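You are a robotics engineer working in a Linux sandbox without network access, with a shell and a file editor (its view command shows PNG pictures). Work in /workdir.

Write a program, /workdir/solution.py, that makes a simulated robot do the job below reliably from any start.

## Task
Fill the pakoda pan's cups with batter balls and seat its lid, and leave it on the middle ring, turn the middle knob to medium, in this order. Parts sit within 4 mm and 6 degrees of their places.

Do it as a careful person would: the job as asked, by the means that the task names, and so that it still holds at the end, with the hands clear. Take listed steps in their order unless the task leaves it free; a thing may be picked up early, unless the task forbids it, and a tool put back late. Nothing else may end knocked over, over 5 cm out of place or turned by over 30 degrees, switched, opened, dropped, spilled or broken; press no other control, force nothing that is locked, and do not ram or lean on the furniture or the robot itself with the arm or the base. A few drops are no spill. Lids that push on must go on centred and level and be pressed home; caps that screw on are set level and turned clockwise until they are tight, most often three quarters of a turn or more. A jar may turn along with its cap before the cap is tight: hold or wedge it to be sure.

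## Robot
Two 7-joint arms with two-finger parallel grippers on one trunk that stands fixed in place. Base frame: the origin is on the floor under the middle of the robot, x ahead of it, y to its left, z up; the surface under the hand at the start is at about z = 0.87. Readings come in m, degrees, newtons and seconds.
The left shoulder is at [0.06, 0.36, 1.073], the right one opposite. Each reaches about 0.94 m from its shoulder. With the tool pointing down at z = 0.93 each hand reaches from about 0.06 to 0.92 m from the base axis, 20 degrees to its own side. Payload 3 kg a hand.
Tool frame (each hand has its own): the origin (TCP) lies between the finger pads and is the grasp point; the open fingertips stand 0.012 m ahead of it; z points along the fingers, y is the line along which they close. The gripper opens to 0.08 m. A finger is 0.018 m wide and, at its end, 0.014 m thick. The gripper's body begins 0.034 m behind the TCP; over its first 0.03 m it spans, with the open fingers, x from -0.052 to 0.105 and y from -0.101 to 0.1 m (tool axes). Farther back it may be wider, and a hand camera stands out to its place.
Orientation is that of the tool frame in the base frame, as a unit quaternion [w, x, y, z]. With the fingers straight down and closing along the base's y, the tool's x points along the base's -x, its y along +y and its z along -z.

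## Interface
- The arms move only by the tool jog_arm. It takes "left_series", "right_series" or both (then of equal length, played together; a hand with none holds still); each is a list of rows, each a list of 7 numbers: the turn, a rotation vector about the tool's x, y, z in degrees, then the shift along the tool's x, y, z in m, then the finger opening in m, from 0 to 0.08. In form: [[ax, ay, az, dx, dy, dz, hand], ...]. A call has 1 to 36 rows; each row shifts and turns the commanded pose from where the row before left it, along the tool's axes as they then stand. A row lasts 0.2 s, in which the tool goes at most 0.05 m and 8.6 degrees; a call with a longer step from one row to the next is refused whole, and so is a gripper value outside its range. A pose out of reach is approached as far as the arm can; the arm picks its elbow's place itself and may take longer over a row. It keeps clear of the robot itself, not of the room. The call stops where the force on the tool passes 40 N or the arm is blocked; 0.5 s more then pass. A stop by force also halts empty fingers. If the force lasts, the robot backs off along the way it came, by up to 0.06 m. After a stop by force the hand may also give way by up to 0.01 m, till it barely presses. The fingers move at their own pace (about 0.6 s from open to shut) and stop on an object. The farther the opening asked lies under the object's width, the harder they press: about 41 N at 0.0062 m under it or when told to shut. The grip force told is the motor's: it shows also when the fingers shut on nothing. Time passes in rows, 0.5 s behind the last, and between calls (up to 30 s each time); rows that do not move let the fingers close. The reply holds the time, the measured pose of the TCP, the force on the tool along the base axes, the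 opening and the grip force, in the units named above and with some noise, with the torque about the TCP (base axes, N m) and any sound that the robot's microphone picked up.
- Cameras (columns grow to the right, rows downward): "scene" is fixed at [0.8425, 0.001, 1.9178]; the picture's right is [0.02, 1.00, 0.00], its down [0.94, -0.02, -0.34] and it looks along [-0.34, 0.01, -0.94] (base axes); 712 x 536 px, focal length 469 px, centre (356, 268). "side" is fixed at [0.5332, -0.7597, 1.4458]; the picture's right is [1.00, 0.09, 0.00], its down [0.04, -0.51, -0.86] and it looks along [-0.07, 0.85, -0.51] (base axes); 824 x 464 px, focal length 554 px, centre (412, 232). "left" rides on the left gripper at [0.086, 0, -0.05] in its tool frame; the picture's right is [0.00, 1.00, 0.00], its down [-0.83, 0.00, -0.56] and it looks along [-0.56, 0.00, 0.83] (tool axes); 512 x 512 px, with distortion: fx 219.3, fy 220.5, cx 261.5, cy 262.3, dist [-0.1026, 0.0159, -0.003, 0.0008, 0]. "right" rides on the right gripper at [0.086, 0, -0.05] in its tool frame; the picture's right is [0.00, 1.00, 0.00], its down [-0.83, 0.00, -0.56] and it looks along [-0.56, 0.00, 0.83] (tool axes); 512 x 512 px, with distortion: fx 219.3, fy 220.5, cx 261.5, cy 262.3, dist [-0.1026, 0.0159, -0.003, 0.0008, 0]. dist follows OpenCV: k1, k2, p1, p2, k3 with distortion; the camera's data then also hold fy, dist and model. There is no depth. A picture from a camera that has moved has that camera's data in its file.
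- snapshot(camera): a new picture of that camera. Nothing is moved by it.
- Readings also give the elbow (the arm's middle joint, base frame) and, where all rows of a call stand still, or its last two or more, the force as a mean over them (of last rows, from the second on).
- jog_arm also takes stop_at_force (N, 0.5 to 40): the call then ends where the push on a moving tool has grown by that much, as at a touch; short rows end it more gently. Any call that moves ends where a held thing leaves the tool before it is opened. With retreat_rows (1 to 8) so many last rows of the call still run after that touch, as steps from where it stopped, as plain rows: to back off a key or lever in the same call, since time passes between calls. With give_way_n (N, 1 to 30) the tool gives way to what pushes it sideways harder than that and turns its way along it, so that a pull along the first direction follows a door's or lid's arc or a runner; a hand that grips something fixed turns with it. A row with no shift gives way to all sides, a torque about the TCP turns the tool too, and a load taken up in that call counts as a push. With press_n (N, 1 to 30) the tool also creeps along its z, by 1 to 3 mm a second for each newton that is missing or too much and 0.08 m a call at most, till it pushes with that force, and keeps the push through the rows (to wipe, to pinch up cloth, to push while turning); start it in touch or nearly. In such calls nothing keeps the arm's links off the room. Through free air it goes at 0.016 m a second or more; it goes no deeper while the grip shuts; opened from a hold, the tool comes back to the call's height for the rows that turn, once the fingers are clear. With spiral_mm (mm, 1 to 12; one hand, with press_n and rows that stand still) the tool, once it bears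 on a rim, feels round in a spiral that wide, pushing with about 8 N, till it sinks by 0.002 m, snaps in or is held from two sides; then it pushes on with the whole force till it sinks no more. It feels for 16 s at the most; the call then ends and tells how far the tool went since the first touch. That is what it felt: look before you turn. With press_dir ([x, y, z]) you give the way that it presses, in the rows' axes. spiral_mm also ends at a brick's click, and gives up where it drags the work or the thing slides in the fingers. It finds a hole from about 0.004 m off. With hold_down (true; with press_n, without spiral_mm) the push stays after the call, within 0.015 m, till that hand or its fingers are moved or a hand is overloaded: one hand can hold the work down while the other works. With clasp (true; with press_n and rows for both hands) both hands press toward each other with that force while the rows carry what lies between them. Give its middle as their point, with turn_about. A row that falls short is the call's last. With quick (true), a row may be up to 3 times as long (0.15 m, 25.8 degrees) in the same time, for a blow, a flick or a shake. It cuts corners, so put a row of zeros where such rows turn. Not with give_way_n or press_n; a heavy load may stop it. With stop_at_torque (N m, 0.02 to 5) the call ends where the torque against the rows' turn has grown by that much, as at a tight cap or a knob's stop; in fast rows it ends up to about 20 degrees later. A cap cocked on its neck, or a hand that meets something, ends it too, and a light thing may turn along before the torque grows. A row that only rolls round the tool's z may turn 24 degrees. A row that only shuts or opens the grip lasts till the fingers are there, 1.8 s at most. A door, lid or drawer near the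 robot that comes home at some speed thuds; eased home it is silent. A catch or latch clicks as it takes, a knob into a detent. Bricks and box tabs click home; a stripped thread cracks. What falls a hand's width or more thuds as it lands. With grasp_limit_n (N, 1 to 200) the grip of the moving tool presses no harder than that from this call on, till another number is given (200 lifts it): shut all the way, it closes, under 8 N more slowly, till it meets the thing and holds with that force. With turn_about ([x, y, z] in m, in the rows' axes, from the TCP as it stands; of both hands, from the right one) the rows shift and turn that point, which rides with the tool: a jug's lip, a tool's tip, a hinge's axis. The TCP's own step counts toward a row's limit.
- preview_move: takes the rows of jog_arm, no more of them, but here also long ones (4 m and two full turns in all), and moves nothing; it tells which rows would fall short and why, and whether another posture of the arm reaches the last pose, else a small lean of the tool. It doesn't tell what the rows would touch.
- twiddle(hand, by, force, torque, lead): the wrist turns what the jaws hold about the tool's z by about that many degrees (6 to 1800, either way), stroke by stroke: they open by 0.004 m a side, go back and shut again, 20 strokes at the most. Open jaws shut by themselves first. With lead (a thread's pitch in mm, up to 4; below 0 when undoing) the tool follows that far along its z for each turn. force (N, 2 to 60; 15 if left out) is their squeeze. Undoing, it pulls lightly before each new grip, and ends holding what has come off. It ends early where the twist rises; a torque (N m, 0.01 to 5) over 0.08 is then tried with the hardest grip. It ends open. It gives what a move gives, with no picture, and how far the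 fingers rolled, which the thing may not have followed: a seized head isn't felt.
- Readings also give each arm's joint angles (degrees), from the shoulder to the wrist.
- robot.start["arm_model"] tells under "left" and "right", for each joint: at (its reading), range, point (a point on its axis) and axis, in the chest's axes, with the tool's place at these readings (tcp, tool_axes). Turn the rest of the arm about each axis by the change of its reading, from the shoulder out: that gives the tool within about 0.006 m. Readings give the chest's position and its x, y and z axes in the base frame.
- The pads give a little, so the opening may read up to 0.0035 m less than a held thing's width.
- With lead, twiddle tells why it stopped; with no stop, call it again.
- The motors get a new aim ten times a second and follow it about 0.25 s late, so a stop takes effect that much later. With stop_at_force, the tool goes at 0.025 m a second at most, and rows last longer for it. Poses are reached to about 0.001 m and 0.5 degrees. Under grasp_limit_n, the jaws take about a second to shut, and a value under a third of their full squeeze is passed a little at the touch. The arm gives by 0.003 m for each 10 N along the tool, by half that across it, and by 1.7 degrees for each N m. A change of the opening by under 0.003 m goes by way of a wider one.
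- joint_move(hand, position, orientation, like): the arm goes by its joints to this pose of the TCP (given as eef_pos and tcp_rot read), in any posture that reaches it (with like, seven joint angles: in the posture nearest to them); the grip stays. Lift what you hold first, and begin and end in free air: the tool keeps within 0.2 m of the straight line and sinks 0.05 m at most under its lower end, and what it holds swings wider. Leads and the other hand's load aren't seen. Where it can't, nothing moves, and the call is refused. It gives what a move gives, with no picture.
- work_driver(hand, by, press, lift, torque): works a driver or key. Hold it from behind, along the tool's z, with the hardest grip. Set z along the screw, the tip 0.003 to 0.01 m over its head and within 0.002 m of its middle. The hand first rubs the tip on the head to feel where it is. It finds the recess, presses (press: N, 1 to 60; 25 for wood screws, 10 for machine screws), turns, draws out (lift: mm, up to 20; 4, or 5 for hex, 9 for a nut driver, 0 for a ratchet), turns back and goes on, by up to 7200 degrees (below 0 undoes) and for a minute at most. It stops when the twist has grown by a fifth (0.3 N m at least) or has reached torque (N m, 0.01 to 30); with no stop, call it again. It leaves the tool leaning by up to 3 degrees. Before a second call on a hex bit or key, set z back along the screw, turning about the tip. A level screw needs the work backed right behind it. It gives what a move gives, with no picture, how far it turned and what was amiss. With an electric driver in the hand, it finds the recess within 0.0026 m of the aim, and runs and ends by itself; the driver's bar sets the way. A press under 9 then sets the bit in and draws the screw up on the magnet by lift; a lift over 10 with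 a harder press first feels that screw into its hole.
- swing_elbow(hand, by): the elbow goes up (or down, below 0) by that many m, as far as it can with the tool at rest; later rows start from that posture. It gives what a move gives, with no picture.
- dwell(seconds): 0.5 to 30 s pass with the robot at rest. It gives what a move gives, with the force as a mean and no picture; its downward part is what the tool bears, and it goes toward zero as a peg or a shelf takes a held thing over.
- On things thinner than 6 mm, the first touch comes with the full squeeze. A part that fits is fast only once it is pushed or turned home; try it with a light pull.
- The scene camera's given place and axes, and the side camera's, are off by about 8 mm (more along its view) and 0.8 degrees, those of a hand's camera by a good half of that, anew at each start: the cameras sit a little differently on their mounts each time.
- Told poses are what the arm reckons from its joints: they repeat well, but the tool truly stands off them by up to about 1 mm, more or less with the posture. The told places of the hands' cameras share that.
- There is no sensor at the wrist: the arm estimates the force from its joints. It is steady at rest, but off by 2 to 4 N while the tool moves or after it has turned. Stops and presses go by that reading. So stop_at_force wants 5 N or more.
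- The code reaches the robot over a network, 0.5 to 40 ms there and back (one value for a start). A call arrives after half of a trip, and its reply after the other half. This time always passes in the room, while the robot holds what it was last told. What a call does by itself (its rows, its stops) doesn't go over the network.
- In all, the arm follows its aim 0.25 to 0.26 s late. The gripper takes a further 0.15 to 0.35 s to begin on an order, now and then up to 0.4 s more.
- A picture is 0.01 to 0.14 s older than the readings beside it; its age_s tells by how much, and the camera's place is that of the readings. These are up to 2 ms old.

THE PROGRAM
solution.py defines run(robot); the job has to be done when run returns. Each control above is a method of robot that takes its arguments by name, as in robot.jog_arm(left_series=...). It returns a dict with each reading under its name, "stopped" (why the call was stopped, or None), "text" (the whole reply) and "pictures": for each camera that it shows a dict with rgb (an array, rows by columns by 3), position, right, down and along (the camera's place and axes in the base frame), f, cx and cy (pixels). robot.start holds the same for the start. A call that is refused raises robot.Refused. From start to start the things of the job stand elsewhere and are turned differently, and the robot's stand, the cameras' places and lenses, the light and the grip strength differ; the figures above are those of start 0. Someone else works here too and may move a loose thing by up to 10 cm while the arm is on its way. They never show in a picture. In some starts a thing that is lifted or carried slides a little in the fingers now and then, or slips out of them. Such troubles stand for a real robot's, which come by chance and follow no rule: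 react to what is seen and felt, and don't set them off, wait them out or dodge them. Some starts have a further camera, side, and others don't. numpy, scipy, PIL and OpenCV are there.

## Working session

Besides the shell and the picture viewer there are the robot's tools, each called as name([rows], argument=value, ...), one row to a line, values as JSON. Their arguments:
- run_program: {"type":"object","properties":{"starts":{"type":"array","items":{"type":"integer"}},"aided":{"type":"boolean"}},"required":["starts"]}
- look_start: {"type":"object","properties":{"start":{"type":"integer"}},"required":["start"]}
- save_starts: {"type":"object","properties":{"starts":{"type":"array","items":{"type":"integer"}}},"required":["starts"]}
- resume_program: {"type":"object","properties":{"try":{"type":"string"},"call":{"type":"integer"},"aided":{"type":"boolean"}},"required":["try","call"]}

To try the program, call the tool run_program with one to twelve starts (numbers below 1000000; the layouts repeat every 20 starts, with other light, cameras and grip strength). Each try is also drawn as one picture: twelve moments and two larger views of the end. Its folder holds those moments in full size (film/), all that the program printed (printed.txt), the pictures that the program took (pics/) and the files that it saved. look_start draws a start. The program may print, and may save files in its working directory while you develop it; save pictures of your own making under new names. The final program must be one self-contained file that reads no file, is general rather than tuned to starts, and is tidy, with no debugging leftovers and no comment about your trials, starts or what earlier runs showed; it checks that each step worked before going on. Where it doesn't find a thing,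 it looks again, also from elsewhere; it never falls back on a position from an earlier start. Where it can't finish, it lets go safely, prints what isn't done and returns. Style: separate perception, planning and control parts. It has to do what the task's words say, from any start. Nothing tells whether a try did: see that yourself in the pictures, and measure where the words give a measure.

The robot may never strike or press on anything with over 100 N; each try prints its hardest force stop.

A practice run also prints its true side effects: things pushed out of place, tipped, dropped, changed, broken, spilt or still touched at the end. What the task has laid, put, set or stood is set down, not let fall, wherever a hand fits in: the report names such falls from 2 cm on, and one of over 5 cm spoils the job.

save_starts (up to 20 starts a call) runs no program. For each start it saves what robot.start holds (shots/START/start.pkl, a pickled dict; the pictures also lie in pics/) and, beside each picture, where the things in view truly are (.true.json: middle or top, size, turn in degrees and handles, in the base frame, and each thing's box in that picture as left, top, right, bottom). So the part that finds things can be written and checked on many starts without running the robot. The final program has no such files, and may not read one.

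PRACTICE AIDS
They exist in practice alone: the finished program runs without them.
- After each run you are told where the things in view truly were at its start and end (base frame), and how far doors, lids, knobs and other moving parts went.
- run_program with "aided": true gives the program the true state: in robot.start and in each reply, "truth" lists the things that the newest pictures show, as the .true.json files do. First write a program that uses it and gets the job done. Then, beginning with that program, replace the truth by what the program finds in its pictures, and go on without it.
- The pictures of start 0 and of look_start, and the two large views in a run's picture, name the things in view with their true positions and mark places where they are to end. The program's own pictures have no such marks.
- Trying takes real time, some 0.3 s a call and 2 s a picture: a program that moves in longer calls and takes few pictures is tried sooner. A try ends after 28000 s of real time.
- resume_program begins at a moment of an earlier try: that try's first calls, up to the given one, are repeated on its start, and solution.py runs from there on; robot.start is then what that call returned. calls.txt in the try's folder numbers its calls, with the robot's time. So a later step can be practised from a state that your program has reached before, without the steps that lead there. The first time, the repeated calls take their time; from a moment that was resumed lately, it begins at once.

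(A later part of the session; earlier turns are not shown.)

```bash
cd /workdir && ls && wc -l src/* && cat build.sh && cat src/4_planning.py src/5_control.py
```

```text
__pycache__
build.sh
dev
montage.py
pics
runs
shots
solution.py
src
start0
v
   81 src/0_geometry.py
   64 src/1_shapes.py
  209 src/2_perception.py
  190 src/3_finders.py
  216 src/4_planning.py
  105 src/5_control.py
  196 src/6_scene.py
  347 src/7_job.py
 1408 total
#!/bin/bash
# ./build.sh -> with recorder ; ./build.sh final -> clean
cd /workdir
if [ "$1" = final ]; then cat src/[0-9]_*.py > solution.py; else cat src/[0-9]_*.py dev/record.py $1 > solution.py; fi
python3 -m py_compile solution.py && wc -l solution.py
# ======================================================================================= planning

SIDES = {"left": 1, "right": -1}
SHOULDERS = {hand: np.array([0.06, 0.36 * side, 1.073]) for hand, side in SIDES.items()}
FULL_STRETCH, FULL_FOLD = 0.712, 0.285
WRIST_BACK, WRIST_ASIDE = 0.207, 0.088
CAMERA = np.array([0.086, 0.0, -0.05])
GRIPPER_BODY = np.array(list(product((-0.03, 0.03), np.linspace(-0.102, 0.102, 15), (-0.034, -0.07)))
                        + list(product((-0.052, 0.07, 0.09, 0.105), (-0.02, 0.02), (-0.034,))))
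GRIPPER = np.vstack([GRIPPER_BODY, [[0.0, y, 0.012] for y in (-0.045, 0.0, 0.045)]])
PAN_SHAPE = np.vstack([PAN_BODY[::3, :3], PAN_BODY[::3, :3] * [1, 1, 0], CUPS])
TRAVEL_Z = COUNTER_Z + 0.16
BALL_OPENING, BALL_RELEASE = 0.048, 0.041
HANDLE_CLEAR = 0.035
SLIDE_LAG = 0.0022
LID_GRIP = LID_HEIGHT - 0.006

Hold = namedtuple("Hold", "hand lean tilt")
Carry = namedtuple("Carry", "holds landing")


def reachable(hand, pose, spare=0.0):
    """Whether the wrist lies within the arm's length of the shoulder."""
    tool_z = pose.axes[:, 2]
    wrist = pose.point - WRIST_BACK * tool_z - SHOULDERS[hand]
    across = np.linalg.norm(np.cross(wrist, tool_z), axis=-1)
    return np.hypot(wrist @ tool_z, across - WRIST_ASIDE) <= FULL_STRETCH - spare


def within_reach(hand, pose):
    """The pose, drawn back toward the shoulder as far as that is needed."""
    while not reachable(hand, pose, spare=0.004) and apart(pose.point, SHOULDERS[hand]) > 0.3:
        pose = pose.shifted(0.005 * heading(bearing(SHOULDERS[hand] - pose.point)))
    return pose


def from_above(hand, point, yaw):
    """Fingers down at a point; near the shoulder the hand leans out, as the arm can't fold that far."""
    lean = np.arcsin(np.clip((FULL_FOLD - apart(point, SHOULDERS[hand])) / WRIST_BACK, 0, 0.5))
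    hinge = heading(bearing(point - SHOULDERS[hand]) + 90)
    return Pose(point, Rotation.from_rotvec(lean * hinge).as_matrix() @ Pose.down(point, yaw).axes)


def viewpoint(hand, target, distance, yaw, lean, sight=27.0):
    """A pose that shows the target, sight degrees off the fingers' line; it leans if need be to reach."""
    axes = Pose.down(target, yaw, lean).axes
    offset = -CAMERA - distance * turn("y", -sight) @ UP
    hinge = heading(bearing(target - SHOULDERS[hand]) - 90)
    for tilt in range(0, 46, 3):
        leaning = Rotation.from_rotvec(tilt * hinge, degrees=True).as_matrix() @ axes
        pose = Pose(target + leaning @ offset, leaning)
        if reachable(hand, pose, spare=0.012):
            break
    return pose


def camera_over(hand, target, height, yaw, lean=-18.0):
    return viewpoint(hand, target, height, yaw, lean, sight=-lean)


def frying_pan_gap(pose, frying_pan, shape=GRIPPER):
    """How far a gripper, or another shape, keeps from the frying pan. The pose may hold many points."""
    if frying_pan is None:
        return np.full(pose.point.shape[:-1], np.inf)
    points = frying_pan.to_own(pose.point[..., None, :] + shape @ pose.axes.T)
    bowl = np.hypot((apart(points, 0) - FRYING_PAN_RADIUS).clip(0), (points[..., 2] - FRYING_PAN_HEIGHT).clip(0))
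    root, length = FRYING_HANDLE_AXIS[0], FRYING_HANDLE_AXIS[1] - FRYING_HANDLE_AXIS[0]
    share = ((points - root) @ length / (length @ length)).clip(0, 1)
    handle = np.linalg.norm(points - root - share[..., None] * length, axis=-1) - FRYING_HANDLE_RADIUS
    return np.minimum(bowl, handle).min(axis=-1)


def fingertips(opening):
    """The corners of the fingers' ends in the tool's axes."""
    return np.array([[x, side * (opening / 2 + y), 0.012]
                     for side in (-1, 1) for x in (-0.009, 0.009) for y in (0, 0.014)])


def ball_grasp(hand, ball, others, scene):
    """The grasp of a ball that leaves the open fingers the most room."""
    point = ball + 0.011 * UP
    on_pan = apart(ball, scene.pan.foot) < PAN_RADIUS
    if on_pan:
        point[2] = max(point[2], scene.pan.foot[2] + PAN_PLATE + 0.014)
    discs = [(other, BALL_RADIUS + 0.003) for other in others]
    discs += [(scene.pan.to_base([0, side * 0.105, 0]), 0.035) for side in (-1, 1)]
    fingers = [[x, side * (BALL_OPENING / 2 + y), 0] for side in (-1, 1) for x in (-0.009, 0.009) for y in (0, 0.018)]

    def merit(yaw):
        pose = from_above(hand, point, yaw)
        tips = pose.to_base(fingers)
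        gaps = [apart(tips, centre) - radius for centre, radius in discs]
        gaps.append((apart(tips, scene.pan.foot) - PAN_RADIUS) * (-1 if on_pan else 1) - 0.004)
        gaps.append(beyond_tray(tips, scene.tray) * np.sign(beyond_tray(ball, scene.tray)) - 0.004)
        headroom = pose.to_base(GRIPPER_BODY)[:, 2].min() - point[2] - 0.008
        room = min(np.min(gaps), headroom, frying_pan_gap(pose, scene.frying_pan) - 0.01, 0.012)
        return room - 1e-5 * abs(yaw + 20 * SIDES[hand]) - (not reachable(hand, pose.at_height(TRAVEL_Z)))

    return from_above(hand, point, max(-SIDES[hand] * np.arange(-45, 135, 5), key=merit))


def cup_yaw(hand, pan, cup):
    """The turn at which the fingers stand between the neighbours of a cup."""
    if cup == 0:
        return wrap(pan.yaw + 30, 60, about=-30 * SIDES[hand])
    return wrap(pan.yaw + bearing(CUPS[cup]), 180, about=-50 * SIDES[hand])


def ball_release(hand, grasp, pan, cup):
    """The lowest pose over a cup. It leans as the grasp did, so that the ball lands on its flat underside."""
    upright = Pose.down(pan.to_base(CUPS[cup] + PAN_PLATE * UP), cup_yaw(hand, pan, cup))
    leaning = upright._replace(axes=turn("z", bearing(upright.axes[:, 1]) - bearing(grasp.axes[:, 1])) @ grasp.axes)
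    pose = leaning if reachable(hand, leaning, spare=0.01) else upright
    return pose.shifted((0.003 - (fingertips(BALL_RELEASE) @ pose.axes[2]).min()) * UP)


def lid_grasp(lid, yaw):
    """Fingers at the lid's knob, along its axis if it is plainly tilted."""
    stance = Place(lid.foot, 0.0, lid.tilt) if np.hypot(*lid.tilt) > 2 else Place(lid.foot, 0.0)
    return Pose(lid.to_base(LID_GRIP * UP), stance.axes @ Pose.down(lid.foot, yaw).axes)


def handle_grasp(hold, pan):
    """Fingers across a handle's width, the camera outward. A tilt away from the robot gains reach."""
    side = SIDES[hold.hand]
    axes = turn("z", pan.yaw) @ turn("y", -hold.tilt) @ Pose.down(pan.foot, -90 * side, hold.lean).axes
    pads = pan.to_base([0, side * (0.110 + 0.00025 * hold.lean), HANDLE_HEIGHT - 0.0003 * (13 - hold.tilt)])
    return Pose(pads - 0.005 * axes[:, 2], axes)


def held_pan(hold, pose):
    """The place of a level pan whose handle is in a hand at this pose."""
    def grasp(yaw):
        return handle_grasp(hold, Place(np.zeros(3), yaw))

    yaw = wrap(bearing(pose.axes[:, 1]) - bearing(grasp(0).axes[:, 1]))
    return Place(pose.point - grasp(yaw).point, yaw)


def handle_approach(hold, pan, height):
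    return handle_grasp(hold, pan).shifted(height * turn("z", pan.yaw) @ turn("y", -hold.tilt) @ UP)


def sunken_grasp(lost, firm, pan, droop):
    """The grasp of a handle that has swung down about the other one, which is still held."""
    hinge = handle_grasp(firm, pan)
    swing = Rotation.from_rotvec(droop * hinge.axes[:, 1], degrees=True)
    point = hinge.point + swing.apply(handle_grasp(lost, pan).point - hinge.point)
    return Pose(point, handle_grasp(lost._replace(lean=np.clip(lost.lean + droop, lost.lean, 20)), pan).axes)


def nose_up(pose, pan):
    """A handle grasp that tips the pan's far edge up, over the tips of the wires that it slides toward."""
    roll = Rotation.from_rotvec(5 * heading(pan.yaw - 90), degrees=True).as_matrix()
    return Pose(pan.foot + roll @ (pose.point - pan.foot) + 0.005 * UP, roll @ pose.axes)


def holds_of(hand):
    """A hand's ways to hold a handle, the surest first."""
    leans = (0, -10) if hand == "left" else (20,)
    return [Hold(hand, lean, tilt) for tilt in (0, 5, 9, 13) for lean in leans]


def can_hold(hold, pan, frying_pan, lift=0.0):
    """Whether the hand fits at the handle, and reaches it and a little higher."""
    pose = handle_grasp(hold, pan)
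    unfolded = apart(pose.point - WRIST_BACK * pose.axes[:, 2], SHOULDERS[hold.hand]) > FULL_FOLD
    reached = reachable(hold.hand, pose) & reachable(hold.hand, pose.shifted(lift * UP))
    return unfolded & reached & (frying_pan_gap(pose, frying_pan) > 0.010)


def plan_carry(ring, frying_pan):
    """How both hands hold the pan, and the place nearest the ring's middle where they can set it down."""
    shifts = np.array(list(product(np.arange(-0.075, 0.001, 0.005), np.arange(-0.04, 0.021, 0.005), [0.0])))
    best_cost, best = np.inf, None
    for yaw in range(-30, 21, 5):
        landings = Place(ring + shifts, yaw)
        fits = {hold: can_hold(hold, landings, frying_pan, HANDLE_CLEAR) for hand in SIDES for hold in holds_of(hand)}
        for left, right in product(holds_of("left"), holds_of("right")):
            costs = apart(shifts, 0) + 0.0001 * (left.tilt ** 2 + right.tilt ** 2 + abs(yaw) - left.lean)
            costs[~(fits[left] & fits[right])] = np.inf
            if costs.min() < best_cost:
                best_cost, best = costs.min(), Carry((left, right), Place(ring + shifts[costs.argmin()], yaw))
    return best


def plan_route(carry, start, frying_pan):
    """Places that take the pan along the tray, then low over the hob and round the frying pan's handle."""
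    def clear(places):
        pan_gap = frying_pan_gap(Pose(places.foot, places.axes), frying_pan, PAN_SHAPE)
        return (pan_gap > 0.025).all() and all(can_hold(hold, places, frying_pan).all() for hold in carry.holds)

    detours = product(np.arange(0.02, 0.12, 0.005), np.arange(0, 0.25, 0.02), np.arange(0.02, 0.15, 0.03))
    for lift, aside, short in sorted(detours, key=lambda detour: detour[0] + 0.15 * detour[1] - 0.01 * detour[2]):
        corner = carry.landing.foot + [-short, -aside, lift]
        feet = [np.r_[start.foot[0] + 0.012, corner[1:]], corner, carry.landing.foot + min(lift, HANDLE_CLEAR) * UP]
        if all(clear(Place(np.linspace(a, b, 40), carry.landing.yaw)) for a, b in zip(feet, feet[1:])):
            return [start.raised(0.012), *(Place(foot, carry.landing.yaw) for foot in feet), carry.landing.raised(0.01)]
    return None


def plan_slide(hand, pan, ring, frying_pan):
    """A hold, and the least turned place on the ring's middle to which one hand can slide the pan.

    The place lies a little past the middle, as the pan lags behind a hand that pushes it crosswise.
    """
    crosswise = heading(pan.yaw)
    aim = ring + SLIDE_LAG * crosswise * (crosswise @ (ring - pan.foot)) / apart(ring, pan.foot)
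    options = sorted(product(holds_of(hand), range(0, 61, 5)), key=lambda option: (max(option[0].tilt, 5), option[1]))
    for hold, change in options:
        goal = Place(aim, pan.yaw + change * SIDES[hand])
        if can_hold(hold, pan, frying_pan, 0.025) and can_hold(hold, goal, frying_pan, HANDLE_CLEAR):
            return hold, goal
    return None


# ======================================================================================== control


class Failed(Exception):
    """A step could not be done."""


class Arms:
    """Moves the hands through poses and keeps the newest readings."""

    def __init__(self, robot):
        self.robot = robot
        self.readings = robot.start
        self.openings = {hand: min(self.width(hand), 0.08) for hand in SIDES}
        self.aims = {hand: self.pose(hand) for hand in SIDES}

    def pose(self, hand):
        w, x, y, z = self.readings[f"{hand}_tcp_rot"]
        return Pose(np.array(self.readings[f"{hand}_eef_pos"]), Rotation.from_quat([x, y, z, w]).as_matrix())

    def width(self, hand):
        return self.readings[f"{hand}_width"]

    def holds(self, hand, width, slack=0.006):
        lost = f"({hand} hand): the held thing left" in (self.readings["stopped"] or "")
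        return abs(self.width(hand) - width) < slack and not lost

    def grip(self, hands, opening, force=200):
        self.openings.update(dict.fromkeys(hands, opening))
        series = {f"{hand}_series": [[0.0] * 6 + [opening]] for hand in hands}
        self.readings = self.robot.jog_arm(**series, grasp_limit_n=force)

    def move(self, paths, step=0.045, bound=False, **options):
        """Take each hand through its poses, together. Tells whether nothing stopped them.

        A free hand sets out from where it is; a bound one, which what it grips may have pulled
        aside, sets out from its last aim so that no strain builds up.
        """
        if not bound:
            self.aims.update({hand: self.pose(hand) for hand in paths})
        rows = self._rows(paths, step)
        for first in range(0, len(next(iter(rows.values()))), 36):
            series = {f"{hand}_series": rows[hand][first:first + 36] for hand in rows}
            self.readings = self.robot.jog_arm(**series, **options)
            if self.readings["stopped"] or "out of reach" in self.readings["text"]:
                self.aims.update({hand: self.pose(hand) for hand in paths})
                return False
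        self.aims.update({hand: poses[-1] for hand, poses in paths.items()})
        return True

    def feel(self, paths, force=6):
        """Move slowly, stopping at a touch. Gives the distance that is left to go."""
        self.move(paths, step=0.005, stop_at_force=force)
        return max(np.linalg.norm(self.pose(hand).point - poses[-1].point) for hand, poses in paths.items())

    def travel(self, hand, pose, z=TRAVEL_Z):
        """Go to a pose by way of a height that clears what stands about."""
        here = self.pose(hand)
        corners = [end.at_height(max(end.point[2], z)) for end in (here, pose)]
        path = [within_reach(hand, corner) for corner in corners] + [pose]
        if not self.move({hand: path}) and self.readings["stopped"]:
            raise Failed(f"the {hand} arm was stopped on its way: {self.readings['stopped']}")

    def carry(self, hand, pose):
        """Lift what the hand holds to the height of a pose, then go there gently."""
        here = self.pose(hand)
        return self.move({hand: [here.at_height(max(here.point[2], pose.point[2])), pose]}, step=0.023)

    def raise_elbow(self, hand):
        self.readings = self.robot.swing_elbow(hand=hand, by=0.3)

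    def wound_up(self, hand):
        """Whether the shoulder has drifted round to near its stop."""
        return abs(self.readings[f"{hand}_joint angles"][0]) > 140

    def unwind(self, hand):
        """Bring the arm into a posture like its first. The hand needs free air about it."""
        self.readings = self.robot.joint_move(hand=hand, like=self.robot.start[f"{hand}_joint angles"],
                                              position=self.readings[f"{hand}_eef_pos"],
                                              orientation=self.readings[f"{hand}_tcp_rot"])

    def _rows(self, paths, step):
        """The rows along the paths: the point, the wrist's turn and the fingers' lean each go straight."""
        def coordinates(hand, pose):
            lean = Rotation.align_vectors([pose.axes[:, 2]], [-UP])[0]
            yaw = bearing(-lean.inv().apply(pose.axes[:, 0]))
            return [*pose.point, *lean.as_rotvec(degrees=True), wrap(yaw, about=-70 * SIDES[hand])]

        corners = np.array([[coordinates(hand, pose) for pose in [self.aims[hand], *poses]]
                            for hand, poses in paths.items()])
        legs = np.diff(corners, axis=1)
        effort = np.maximum(np.linalg.norm(legs[..., :3], axis=2) / step, np.linalg.norm(legs[..., 3:], axis=2) / 7)
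        counts = np.ceil(effort.max(axis=0)).astype(int).clip(1)
        rows = {}
        for hand, line in zip(paths, corners):
            stops = np.vstack([line[:1]] + [np.linspace(a, b, n + 1)[1:] for a, b, n in zip(line, line[1:], counts)])
            stops = np.vstack([stops, stops[-1], stops[-1]])
            turns = (Rotation.from_rotvec(stops[:, 3:6], degrees=True)
                     * Rotation.from_euler("z", stops[:, 6:], degrees=True) * Rotation.from_matrix(FINGERS_DOWN))
            rows[hand] = np.c_[(turns[:-1].inv() * turns[1:]).as_rotvec(degrees=True),
                               turns[:-1].inv().apply(np.diff(stops[:, :3], axis=0)),
                               np.full(len(stops) - 1, self.openings[hand])].tolist()
        return rows
```

```bash
cd /workdir && cat src/6_scene.py src/7_job.py
```

```text
# ======================================================================================== the job

ANY_HALF_TURN = np.arange(-90.0, 90.0, 3.0)
LOOK_AROUND = np.array([[0, 0, 0], [0, 0.12, 0.03], [0, -0.12, 0.03], [0.08, 0, 0.06], [-0.08, 0, 0.06]])
MOVED_AT_MOST = 0.14

Sighting = namedtuple("Sighting", "point view pose")


class Scene:
    """Where the things are. It takes the hands' cameras to where they can find that out."""

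    def __init__(self, robot, arms):
        self.robot, self.arms = robot, arms
        self.cameras = dict.fromkeys(SIDES, Camera())
        self.pan = self.lid = self.tray = self.knob = self.ring = self.frying_pan = None
        self.bare_hob = None
        self.empty_cups = []

    def look(self, hand, pose=None):
        if pose is not None:
            if self.arms.wound_up(hand):
                self.park(hand)
                self.arms.unwind(hand)
            self.arms.travel(hand, within_reach(hand, pose))
        picture = self.robot.snapshot(camera=hand)["pictures"][hand]
        return View(picture, self.arms.pose(hand), self.arms.width(hand), self.cameras[hand])

    def search(self, name, hand, pose, finder):
        """What finder makes of the view from a pose, or else from the places around it."""
        for shift in LOOK_AROUND:
            found = finder(self.look(hand, pose.shifted(shift)))
            if found is not None:
                return found
        raise Failed(f"the {name} is nowhere to be seen")

    def park(self, hand):
        y = 0.0 if self.tray is None else self.tray.foot[1]
        self.arms.travel(hand, Pose.down([0.42, SIDES[hand] * max(0.5, 0.42 + SIDES[hand] * y), 1.2]))

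    def survey(self):
        self.park("right")
        overview = self.calibrate("left")
        self.lid = find([overview], LID, self.pan.foot, (0.25, 0.5))
        if self.lid is None:
            self.lid = self.search("lid", "left", self.overview("left"),
                                   lambda view: find_lid(view, self.pan.foot, (0.3, 0.6)))
        self.find_frying_pan()
        self.park("left")
        self.calibrate("right")
        counter = self.pan.foot - TRAY_FLOOR * UP
        self.tray = self.search("tray", "right", viewpoint("right", counter, 0.42, 0, -20),
                                lambda view: find([view], TRAY, counter, (0.1, 0.3), yaws_near(0, 45, 1), 0.005))

    @staticmethod
    def overview(hand):
        return Pose.down([0.45, 0.05 + 0.22 * SIDES[hand], COUNTER_Z + 0.33], lean=-15)

    def calibrate(self, hand):
        """Find the pan, and from several views of it the camera's mount error. Gives the widest view."""
        def from_afar(view):
            place = find_at_any_height(view, EMPTY_PAN, np.array([0.5, 0.05, COUNTER_Z]), (0.25, 0.5), ANY_HALF_TURN)
            return place and ([view], [place])

        for _ in range(4):
            views, places = self.search("pan", hand, self.overview(hand), from_afar)
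            for distance, yaw, lean in ((0.19, -40, -5), (0.16, 25, -34), (0.21, 60, 10), (0.18, 125, -10)):
                view = self.look(hand, viewpoint(hand, places[0].foot, distance, -SIDES[hand] * yaw, lean))
                place = find_at_any_height(view, EMPTY_PAN, places[0].foot, 0.03, yaws_near(places[0].yaw, 4))
                if place is None:
                    break
                views, places = [view] + views, [place] + places
            else:
                mount, pan = calibrate(views, EMPTY_PAN, places)
                if all(agreement([view], EMPTY_PAN, pan) > 0.6 for view in views):
                    self.cameras[hand], self.pan = Camera(mount, colour_gains(views, pan)), pan
                    return views[-1]
        raise Failed(f"the views of the {hand} camera don't agree on where the pan is")

    def find_frying_pan(self):
        """Look over the hob for the frying pan that the hands have to keep clear of, if there is one."""
        hob = self.pan.foot + [0.35, 0.15, RING_HEIGHT - TRAY_FLOOR]
        try:
            self.frying_pan = self.search("frying pan", "left", viewpoint("left", hob, 0.40, 0, -10),
                                          lambda view: find_frying_pan(view, hob, (0.2, 0.35)))
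        except Failed:
            self.frying_pan = None

    def find_pan(self, hand, outline=PAN):
        """Find the pan anew from above. Gives the view."""
        def finder(view):
            pan = (find([view], outline, self.pan.foot, 0.006, yaws_near(self.pan.yaw, 4), least=0.65)
                   or find_at_any_height(view, outline, self.pan.foot, MOVED_AT_MOST, yaws_near(self.pan.yaw, 90, 3)))
            return pan and (pan, view)

        for _ in range(3):
            before = self.pan.foot
            self.pan, view = self.search("pan", hand, viewpoint(hand, before, 0.23, -20 * SIDES[hand], -25), finder)
            if apart(self.pan.foot, before) < 0.03:
                break
        return view

    def look_into_pan(self, hand):
        """Note which cups are empty. Gives the balls in the pan, the worst placed first."""
        view = self.find_pan(hand)
        balls = balls_in_pan(view, self.pan)
        self.empty_cups = empty_cups(balls, self.pan)
        return balls

    def track_pan(self, view):
        """Whether a close view shows the pan where it was; its place is then brought up to date."""
        pan = find([view], PAN, self.pan.foot, 0.006, yaws_near(self.pan.yaw, 2), least=0.4)
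        self.pan = pan or self.pan
        return pan is not None

    def loose_balls(self, view):
        """The batter balls on and about the tray that lie in neither pan."""
        def loose(ball):
            if apart(view.at_level(ball, self.pan.foot[2] + PAN_PLATE), self.pan.foot) < PAN_RADIUS:
                return False
            frying = self.frying_pan
            if frying and apart(view.at_level(ball, frying.foot[2] + 0.02), frying.foot) < FRYING_PAN_RADIUS:
                return False
            return beyond_tray(ball, self.tray) < 0.25 and ball[0] > self.tray.foot[0] - 0.2

        return [ball for ball in find_balls(view, resting_height(self.tray.foot, self.tray)) if loose(ball)]

    def find_loose_balls(self, hand):
        spot = self.tray.to_base([0, 0.25 * SIDES[hand], 0])
        balls = self.search("next batter ball", hand, viewpoint(hand, spot, 0.34, 0, -22),
                            lambda view: self.loose_balls(view) or None)
        return sorted(balls, key=lambda ball: apart(ball, self.pan.foot))

    def find_lid(self, hand, yaw):
        """Find the lid in two views, ending with the fingers above its knob. Tells whether it is seated."""
        def finder(view):
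            lid = find_lid(view, at_height(self.lid.foot, self.pan.foot[2]), 2 * MOVED_AT_MOST)
            return lid and (lid, view)

        for _ in range(5):
            before = self.lid.foot
            self.lid, above = self.search("lid", hand, camera_over(hand, before, 0.27, yaw), finder)
            if apart(self.lid.foot, before) > 0.04:
                continue
            views = [above, self.look(hand, from_above(hand, self.lid.foot + (LID_HEIGHT + 0.04) * UP, yaw))]
            halfway_up = Place(above.at_level(self.lid.foot, self.pan.foot[2] + 0.015), 0.0)
            lid = refine_by_contrast(views, LID, halfway_up, shift=21, tilt=16)
            if all(agreement([view], LID, lid) > 0.38 for view in views):
                self.lid = lid
                pan = find(views, PAN, at_height(lid.foot, self.pan.foot[2]), 0.01, yaws_near(self.pan.yaw, 90, 3))
                self.pan = pan or self.pan
                return pan is not None and lid_is_seated(views, pan)
        raise Failed("the views of the lid don't agree")

    def find_ring(self, hand):
        """The middle ring: the top of the wire support over the big burner."""
        def finder(view):
            burner = find([view], BURNER, hob, 0.2, least=0.55)
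            return burner and Sighting(burner.foot, view, self.arms.pose(hand))

        hob = self.tray.foot + [0.42, 0.0, RING_HEIGHT]
        for _ in range(2):
            self.bare_hob = self.search("middle ring", hand, viewpoint(hand, hob, 0.33, -30 * SIDES[hand], -15), finder)
            self.ring = self.bare_hob.point
            if apart(self.ring, hob) < 0.07:
                break
            hob = self.ring

    def find_pan_on_hob(self, hand):
        """Find the pan, and the ring under it anew, from where the bare ring was seen. Gives the view."""
        def finder(view):
            pan = find([view], COVERED_PAN, self.ring, MOVED_AT_MOST, yaws_near(self.pan.yaw, 90, 3), least=0.4)
            return pan and (pan, view)

        self.pan, view = self.search("pan with its lid", hand, self.bare_hob.pose, finder)
        self.ring = self.bare_hob.point + support_shift(self.bare_hob.view, view, self.bare_hob.point)
        return view

    def find_knob(self, hand):
        """The middle one of the hob's five knobs."""
        panel = self.tray.foot + [0.18, -0.2, PANEL_HEIGHT]
        self.knob = self.search("row of knobs", hand, viewpoint(hand, panel, 0.32, 0, -25),
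                                lambda view: find_middle_knob(view, panel, (0.12, 0.25)))

    def read_knob(self, hand):
        """How far the knob is turned from off; its place is measured closely on the way."""
        def finder(view):
            knob = find([view], KNOB, self.knob.foot, 0.008, (self.knob.yaw,), cell=0.001)
            pointer = knob and read_pointer(view, knob)
            return None if pointer is None else (knob, pointer)

        pose = camera_over(hand, self.knob.foot, 0.15, 0)
        self.knob, pointer = self.search("knob's pointer", hand, pose, finder)
        return wrap(pointer - self.knob.yaw - 90, about=90)


TOLERANCE = 0.004
MEDIUM = 130.0
LID_OPENING, HANDLE_OPENING, KNOB_OPENING = 0.06, 0.064, 0.048


class Cook:
    """The steps of the job. Each looks before it acts, checks what came of it and tries again."""

    def __init__(self, robot):
        self.arms = Arms(robot)
        self.scene = Scene(robot, self.arms)

    # ---- batter balls

    def fill_cups(self, hand="right"):
        """Balls that lie badly in the pan are put right before any more are brought."""
        scene = self.scene
        self.arms.openings[hand] = BALL_OPENING
        allowances = 4 * [0.0032] + 4 * [TOLERANCE] + 12 * [CUP_PLAY]
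        for _ in range(20):
            balls = scene.look_into_pan(hand)
            worst = off_cups(balls[0], scene.pan) if balls else 0.0
            if worst > allowances[0]:
                allowances.pop(0)
                self.reseat_ball(hand, *balls)
            elif scene.empty_cups:
                self.bring_balls(hand)
            else:
                if worst > TOLERANCE:
                    print(f"Not done: centring every ball (one lies {1000 * worst:.0f} mm off its cup's middle).")
                return scene.park(hand)
        raise Failed("some cups are still empty")

    def bring_balls(self, hand):
        for ball in self.scene.find_loose_balls(hand):
            if self.scene.empty_cups and self.pick_ball(hand, ball) and not self.place_ball(hand):
                return

    def reseat_ball(self, hand, ball, *others):
        """Slide a ball to the middle of the cup that it lies in, or else bring it to a free one."""
        arms, scene = self.arms, self.scene
        scene.empty_cups = empty_cups(others, scene.pan)
        grasp = ball_grasp(hand, ball, others, scene)
        arms.openings[hand] = BALL_OPENING
        arms.travel(hand, grasp.shifted(0.03 * UP))
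        if scene.empty_cups and self.take_ball(hand, grasp):
            cup = min(scene.pan.to_base(CUPS[scene.empty_cups]), key=lambda middle: apart(middle, ball))
            if apart(cup, ball) < CUP_PLAY:
                arms.move({hand: [grasp.shifted(at_height(cup - ball, 0))]}, step=0.002, bound=True)
                arms.grip([hand], BALL_RELEASE)
            else:
                self.place_ball(hand)

    def pick_ball(self, hand, expected):
        """Take the loose ball that lies nearest to where one is expected, once two views agree on it."""
        arms, scene = self.arms, self.scene
        arms.openings[hand] = BALL_OPENING
        for _ in range(4):
            above = scene.look(hand, camera_over(hand, expected, 0.215, -20 * SIDES[hand]))
            loose = sorted(scene.loose_balls(above), key=lambda ball: apart(ball, expected))
            if not loose:
                return False
            moved, expected = apart(loose[0], expected), loose[0]
            if moved > 0.04:
                continue
            others = [ball for ball in find_balls(above, expected[2]) if apart(ball, expected) > 0.01]
            arms.move({hand: [ball_grasp(hand, expected, others, scene).shifted(0.055 * UP)]})
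            ball = triangulate_ball(above, expected, scene.look(hand), scene.tray)
            if ball is not None and self.take_ball(hand, ball_grasp(hand, ball, others, scene)):
                return True
        return False

    def take_ball(self, hand, grasp):
        if self.arms.feel({hand: [grasp.shifted(0.03 * UP), grasp]}) > 0.005:
            return False
        self.arms.grip([hand], 0.0, force=10)
        if self.arms.holds(hand, BALL_WIDTH, slack=0.008):
            return True
        self.arms.grip([hand], BALL_OPENING)
        return False

    def place_ball(self, hand):
        """Carry the held ball low over the pan and set it into an empty cup. Tells whether it got there."""
        arms, scene = self.arms, self.scene
        grasp, carry_z = arms.aims[hand], scene.pan.foot[2] + 0.067
        for _ in range(4):
            yaw = cup_yaw(hand, scene.pan, scene.empty_cups[0])
            arms.carry(hand, Pose.down(at_height(scene.pan.foot + 0.05 * heading(yaw), carry_z), yaw))
            if not arms.holds(hand, BALL_WIDTH, slack=0.012):
                return False
            if scene.track_pan(scene.look(hand)):
                break
            scene.look_into_pan(hand)
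            if not scene.empty_cups:
                raise Failed("no cup is free for the ball in the hand")
        else:
            raise Failed("the pan isn't to be seen under the ball")
        release = ball_release(hand, grasp, scene.pan, scene.empty_cups.pop(0))
        if not arms.move({hand: [release.at_height(carry_z)]}):
            if arms.holds(hand, BALL_WIDTH, slack=0.012):
                raise Failed("the hand can't bring the ball over its cup")
            return False
        arms.feel({hand: [release]})
        held = arms.holds(hand, BALL_WIDTH, slack=0.012)
        if held:
            arms.grip([hand], BALL_RELEASE)
        arms.move({hand: [release.at_height(carry_z)]}, step=0.016)
        return held

    # ---- lid

    def seat_lid(self, hand="left"):
        yaw = 30 * SIDES[hand]
        for _ in range(7):
            self.arms.openings[hand] = LID_OPENING
            if self.scene.find_lid(hand, yaw):
                return
            if self.pick_lid(hand, yaw):
                self.put_lid(hand, yaw)
        raise Failed("the lid doesn't sit on the pan")

    def pick_lid(self, hand, yaw):
        grasp = lid_grasp(self.scene.lid, yaw)
        if self.arms.feel({hand: [grasp.shifted(-0.03 * grasp.axes[:, 2]), grasp]}) > 0.004:
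            return False
        self.arms.grip([hand], 0.0)
        if self.arms.holds(hand, 2 * LID_KNOB_RADIUS):
            return True
        self.arms.grip([hand], LID_OPENING)
        return False

    def put_lid(self, hand, yaw):
        """Carry the held lid low to the pan, see both in one view and press the lid home."""
        arms, scene = self.arms, self.scene
        carry_z = scene.pan.foot[2] + 0.048 + LID_GRIP
        for _ in range(4):
            lookout = Pose.down(at_height(scene.pan.foot + [0, 0.06 * SIDES[hand], 0], carry_z), yaw)
            arms.carry(hand, lookout)
            if not arms.holds(hand, 2 * LID_KNOB_RADIUS):
                return
            view = scene.look(hand)
            if scene.track_pan(view):
                break
            scene.find_pan(hand)
        else:
            raise Failed("the pan isn't to be seen under the lid")
        here = arms.pose(hand)
        held = refine_by_contrast([view], LID_BAND, Place(here.point - LID_GRIP * UP, 0.0), shift=12, tilt=0)
        held = refine([view], LID_BAND, held, reaches=(2, 2))
        scene.lid = Place(scene.pan.foot + PAN_PLATE * UP, 0.0)
        home = Pose.down(here.point + scene.lid.foot - held.foot - 0.0005 * UP, yaw)
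        if arms.move({hand: [home.at_height(carry_z)]}, step=0.02):
            arms.feel({hand: [home]}, force=9)
        arms.grip([hand], LID_OPENING)

    # ---- pan

    def move_pan(self):
        scene = self.scene
        scene.find_frying_pan()
        scene.park("left")
        scene.find_ring("right")
        carry = plan_carry(scene.ring, scene.frying_pan)
        if carry is None:
            raise Failed("the hands can't bring the pan to the middle ring")
        for _ in range(8):
            view = scene.find_pan("right", COVERED_PAN)
            scene.pan = Place(scene.pan.foot, wrap(scene.pan.yaw, 180))
            if not lid_is_seated([view], scene.pan):
                scene.park("right")
                self.seat_lid()
            elif abs(scene.pan.yaw) > 20:
                self.square_pan()
            elif self.carry_pan(carry):
                scene.park("left")
                return self.centre_pan("right")
            scene.park("left")
        raise Failed("the hands get no lasting hold of the pan's handles")

    def take_handles(self, holds):
        arms, pan = self.arms, self.scene.pan
        for hold in reversed(holds):
            arms.openings[hold.hand] = HANDLE_OPENING
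            arms.travel(hold.hand, within_reach(hold.hand, handle_approach(hold, pan, 0.075)))
            arms.raise_elbow(hold.hand)
        ways_down = {hold.hand: [handle_approach(hold, pan, HANDLE_CLEAR), handle_grasp(hold, pan)] for hold in holds}
        if arms.feel(ways_down, force=9) > 0.004:
            return False
        arms.grip([hold.hand for hold in holds], 0.0)
        if all(arms.holds(hold.hand, HANDLE_WIDTH, slack=0.004) for hold in holds):
            return True
        self.leave_handles(holds)
        return False

    def leave_handles(self, holds):
        arms = self.arms
        arms.grip([hold.hand for hold in holds], HANDLE_OPENING)
        arms.move({hold.hand: [handle_approach(hold, held_pan(hold, arms.pose(hold.hand)), HANDLE_CLEAR)]
                   for hold in holds}, step=0.01)

    def firm_holds(self, holds):
        return [hold for hold in holds if self.arms.holds(hold.hand, HANDLE_WIDTH)]

    def lead_pan(self, holds, places, step):
        """Take the held pan through places, in legs short enough to keep the hands on its handles."""
        stops = []
        for start, end in zip([self.scene.pan, *places], places):
            shares = np.linspace(0, 1, 2 + int(abs(end.yaw - start.yaw) / 4))[1:]
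            stops += [Place(start.foot + share * (end.foot - start.foot), start.yaw + share * (end.yaw - start.yaw))
                      for share in shares]
        paths = {hold.hand: [handle_grasp(hold, stop) for stop in stops] for hold in holds}
        arrived = self.arms.move(paths, step=step, bound=True)
        self.scene.pan = held_pan(holds[0], self.arms.aims[holds[0].hand])
        return arrived and len(self.firm_holds(holds)) == len(holds)

    def square_pan(self):
        """Turn the pan where it stands, by its nearer handle, till each hand has a handle on its side."""
        pan = self.scene.pan
        hand, other = ("left", "right") if pan.yaw > 0 else ("right", "left")
        holds = [Hold(hand, 10, 0)]
        self.scene.park(other)
        if self.take_handles(holds):
            self.lead_pan(holds, [Place(pan.foot, 0.0)], step=0.004)
            self.leave_handles(holds)

    def carry_pan(self, carry):
        """Tells whether the pan came to the hob. If it slips over the tray, it is set down there."""
        arms, scene, holds = self.arms, self.scene, carry.holds
        start, route = scene.pan, plan_route(carry, scene.pan, scene.frying_pan)
        if route is None:
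            raise Failed("the frying pan leaves no way to the middle ring")
        if not self.take_handles(holds):
            return False
        for _ in range(4):
            if self.lead_pan(holds, [stop for stop in route if stop.foot[0] > scene.pan.foot[0] - 0.005], step=0.012):
                self.lead_pan(holds, [carry.landing], step=0.002)
                self.leave_handles(holds)
                return True
            if scene.pan.foot[0] < start.foot[0] + 0.02 or not self.regain_handle(holds):
                break
        for hold in self.firm_holds(holds):
            scene.pan = held_pan(hold, arms.pose(hold.hand))
        scene.pan = scene.pan._replace(foot=at_height(scene.pan.foot, start.foot[2]))
        ways_down = {hold.hand: [handle_grasp(hold, scene.pan)] for hold in self.firm_holds(holds)}
        if ways_down:
            arms.feel(ways_down, force=14)
        self.leave_handles(holds)
        return False

    def regain_handle(self, holds):
        """Feel for a handle that has slipped and sunk, take it again and lift the pan level."""
        arms, pan = self.arms, self.scene.pan
        if len(self.firm_holds(holds)) != 1:
            return False
        lost, firm = sorted(holds, key=self.firm_holds(holds).count)

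        def arc(*droops):
            return {lost.hand: [sunken_grasp(lost, firm, pan, droop) for droop in droops]}

        arms.grip([lost.hand], 0.08)
        arms.move(arc(-8), step=0.01)
        arms.grip([lost.hand], 0.01)
        arms.feel(arc(0, 8, 16, 24))
        touch = min(np.arange(-8, 24, 0.25), key=lambda droop: abs(
            sunken_grasp(lost, firm, pan, droop).point[2] - arms.pose(lost.hand).point[2]))
        arms.move(arc(touch - 1.5), step=0.01)
        arms.grip([lost.hand], 0.08)
        arms.feel(arc(touch + 4.8), force=9)
        arms.grip([lost.hand], 0.0)
        return lost in self.firm_holds(holds) and arms.move(arc(touch / 2 + 2.4, 0), step=0.005)

    def centre_pan(self, hand, allowances=(0.0015, 0.0018, 0.002, 0.0025, 0.003, 0.0035)):
        """Slide the pan by one handle till a picture shows it on the ring's middle."""
        scene = self.scene
        for allowed in allowances:
            view = scene.find_pan_on_hob(hand)
            if not lid_is_seated([view], scene.pan):
                raise Failed("the lid has left its seat")
            if apart(scene.pan.foot, scene.ring) < allowed:
                return
            slide = plan_slide(hand, scene.pan, scene.ring, scene.frying_pan)
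            if slide is None:
                break
            hold, goal = slide
            if self.take_handles([hold]):
                far = apart(scene.pan.foot, goal.foot) > 0.02
                path = [nose_up(handle_grasp(hold, place), place) for place in (scene.pan, goal) if far]
                self.arms.move({hand: path + [handle_grasp(hold, goal)]}, step=0.002, bound=True)
                scene.pan = goal
                self.leave_handles([hold])
        raise Failed("the pan stands off the ring's middle")

    # ---- knob

    def set_knob(self, hand="right"):
        arms, scene = self.arms, self.scene
        arms.openings[hand] = KNOB_OPENING
        scene.find_knob(hand)
        for _ in range(5):
            missing = MEDIUM - scene.read_knob(hand)
            if abs(missing) < 3:
                return
            point = scene.knob.foot + 0.021 * UP
            yaw = wrap(scene.knob.yaw + MEDIUM - missing + 115, 180, about=-missing / 2)
            arms.move({hand: [Pose.down(point + lift * UP, yaw) for lift in (0.064, 0.03)]})
            if arms.feel({hand: [Pose.down(point, yaw)]}) < 0.004:
                arms.grip([hand], 0.0, force=15)
                if arms.holds(hand, 2 * KNOB_RADIUS):
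                    arms.move({hand: [Pose.down(point, yaw + missing)]}, bound=True)
                arms.grip([hand], KNOB_OPENING)
        raise Failed("the knob doesn't point to medium")

    # ---- the end

    def check_pan(self):
        self.centre_pan("right", allowances=(0.004, 0.002, 0.0025, 0.003, 0.0035))

    def withdraw(self):
        """Set down whatever the hands still hold, and take them away."""
        arms = self.arms
        laden = [hand for hand in SIDES if arms.openings[hand] == 0 and arms.width(hand) > 0.005]
        if laden:
            arms.feel({hand: [arms.pose(hand).at_height(COUNTER_Z + 0.025)] for hand in laden}, force=9)
        for hand in laden:
            arms.grip([hand], min(arms.width(hand) + 0.012, 0.08))
        for hand in SIDES:
            self.scene.park(hand)


def run(robot):
    cook = Cook(robot)
    steps = [("finding the things", cook.scene.survey),
             ("filling the cups with batter balls", cook.fill_cups),
             ("seating the lid", cook.seat_lid),
             ("setting the pan on the middle ring", cook.move_pan),
             ("turning the middle knob to medium", cook.set_knob),
             ("seeing that the pan still stands on the ring", cook.check_pan)]
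    for index, (_, step) in enumerate(steps):
        try:
            step()
        except (Failed, robot.Refused) as reason:
            print(f"Not done: {', '.join(name for name, _ in steps[index:])} ({reason}).")
            break
    try:
        cook.withdraw()
    except (Failed, robot.Refused) as reason:
        print(f"Not done: taking the hands clear ({reason}).")
```

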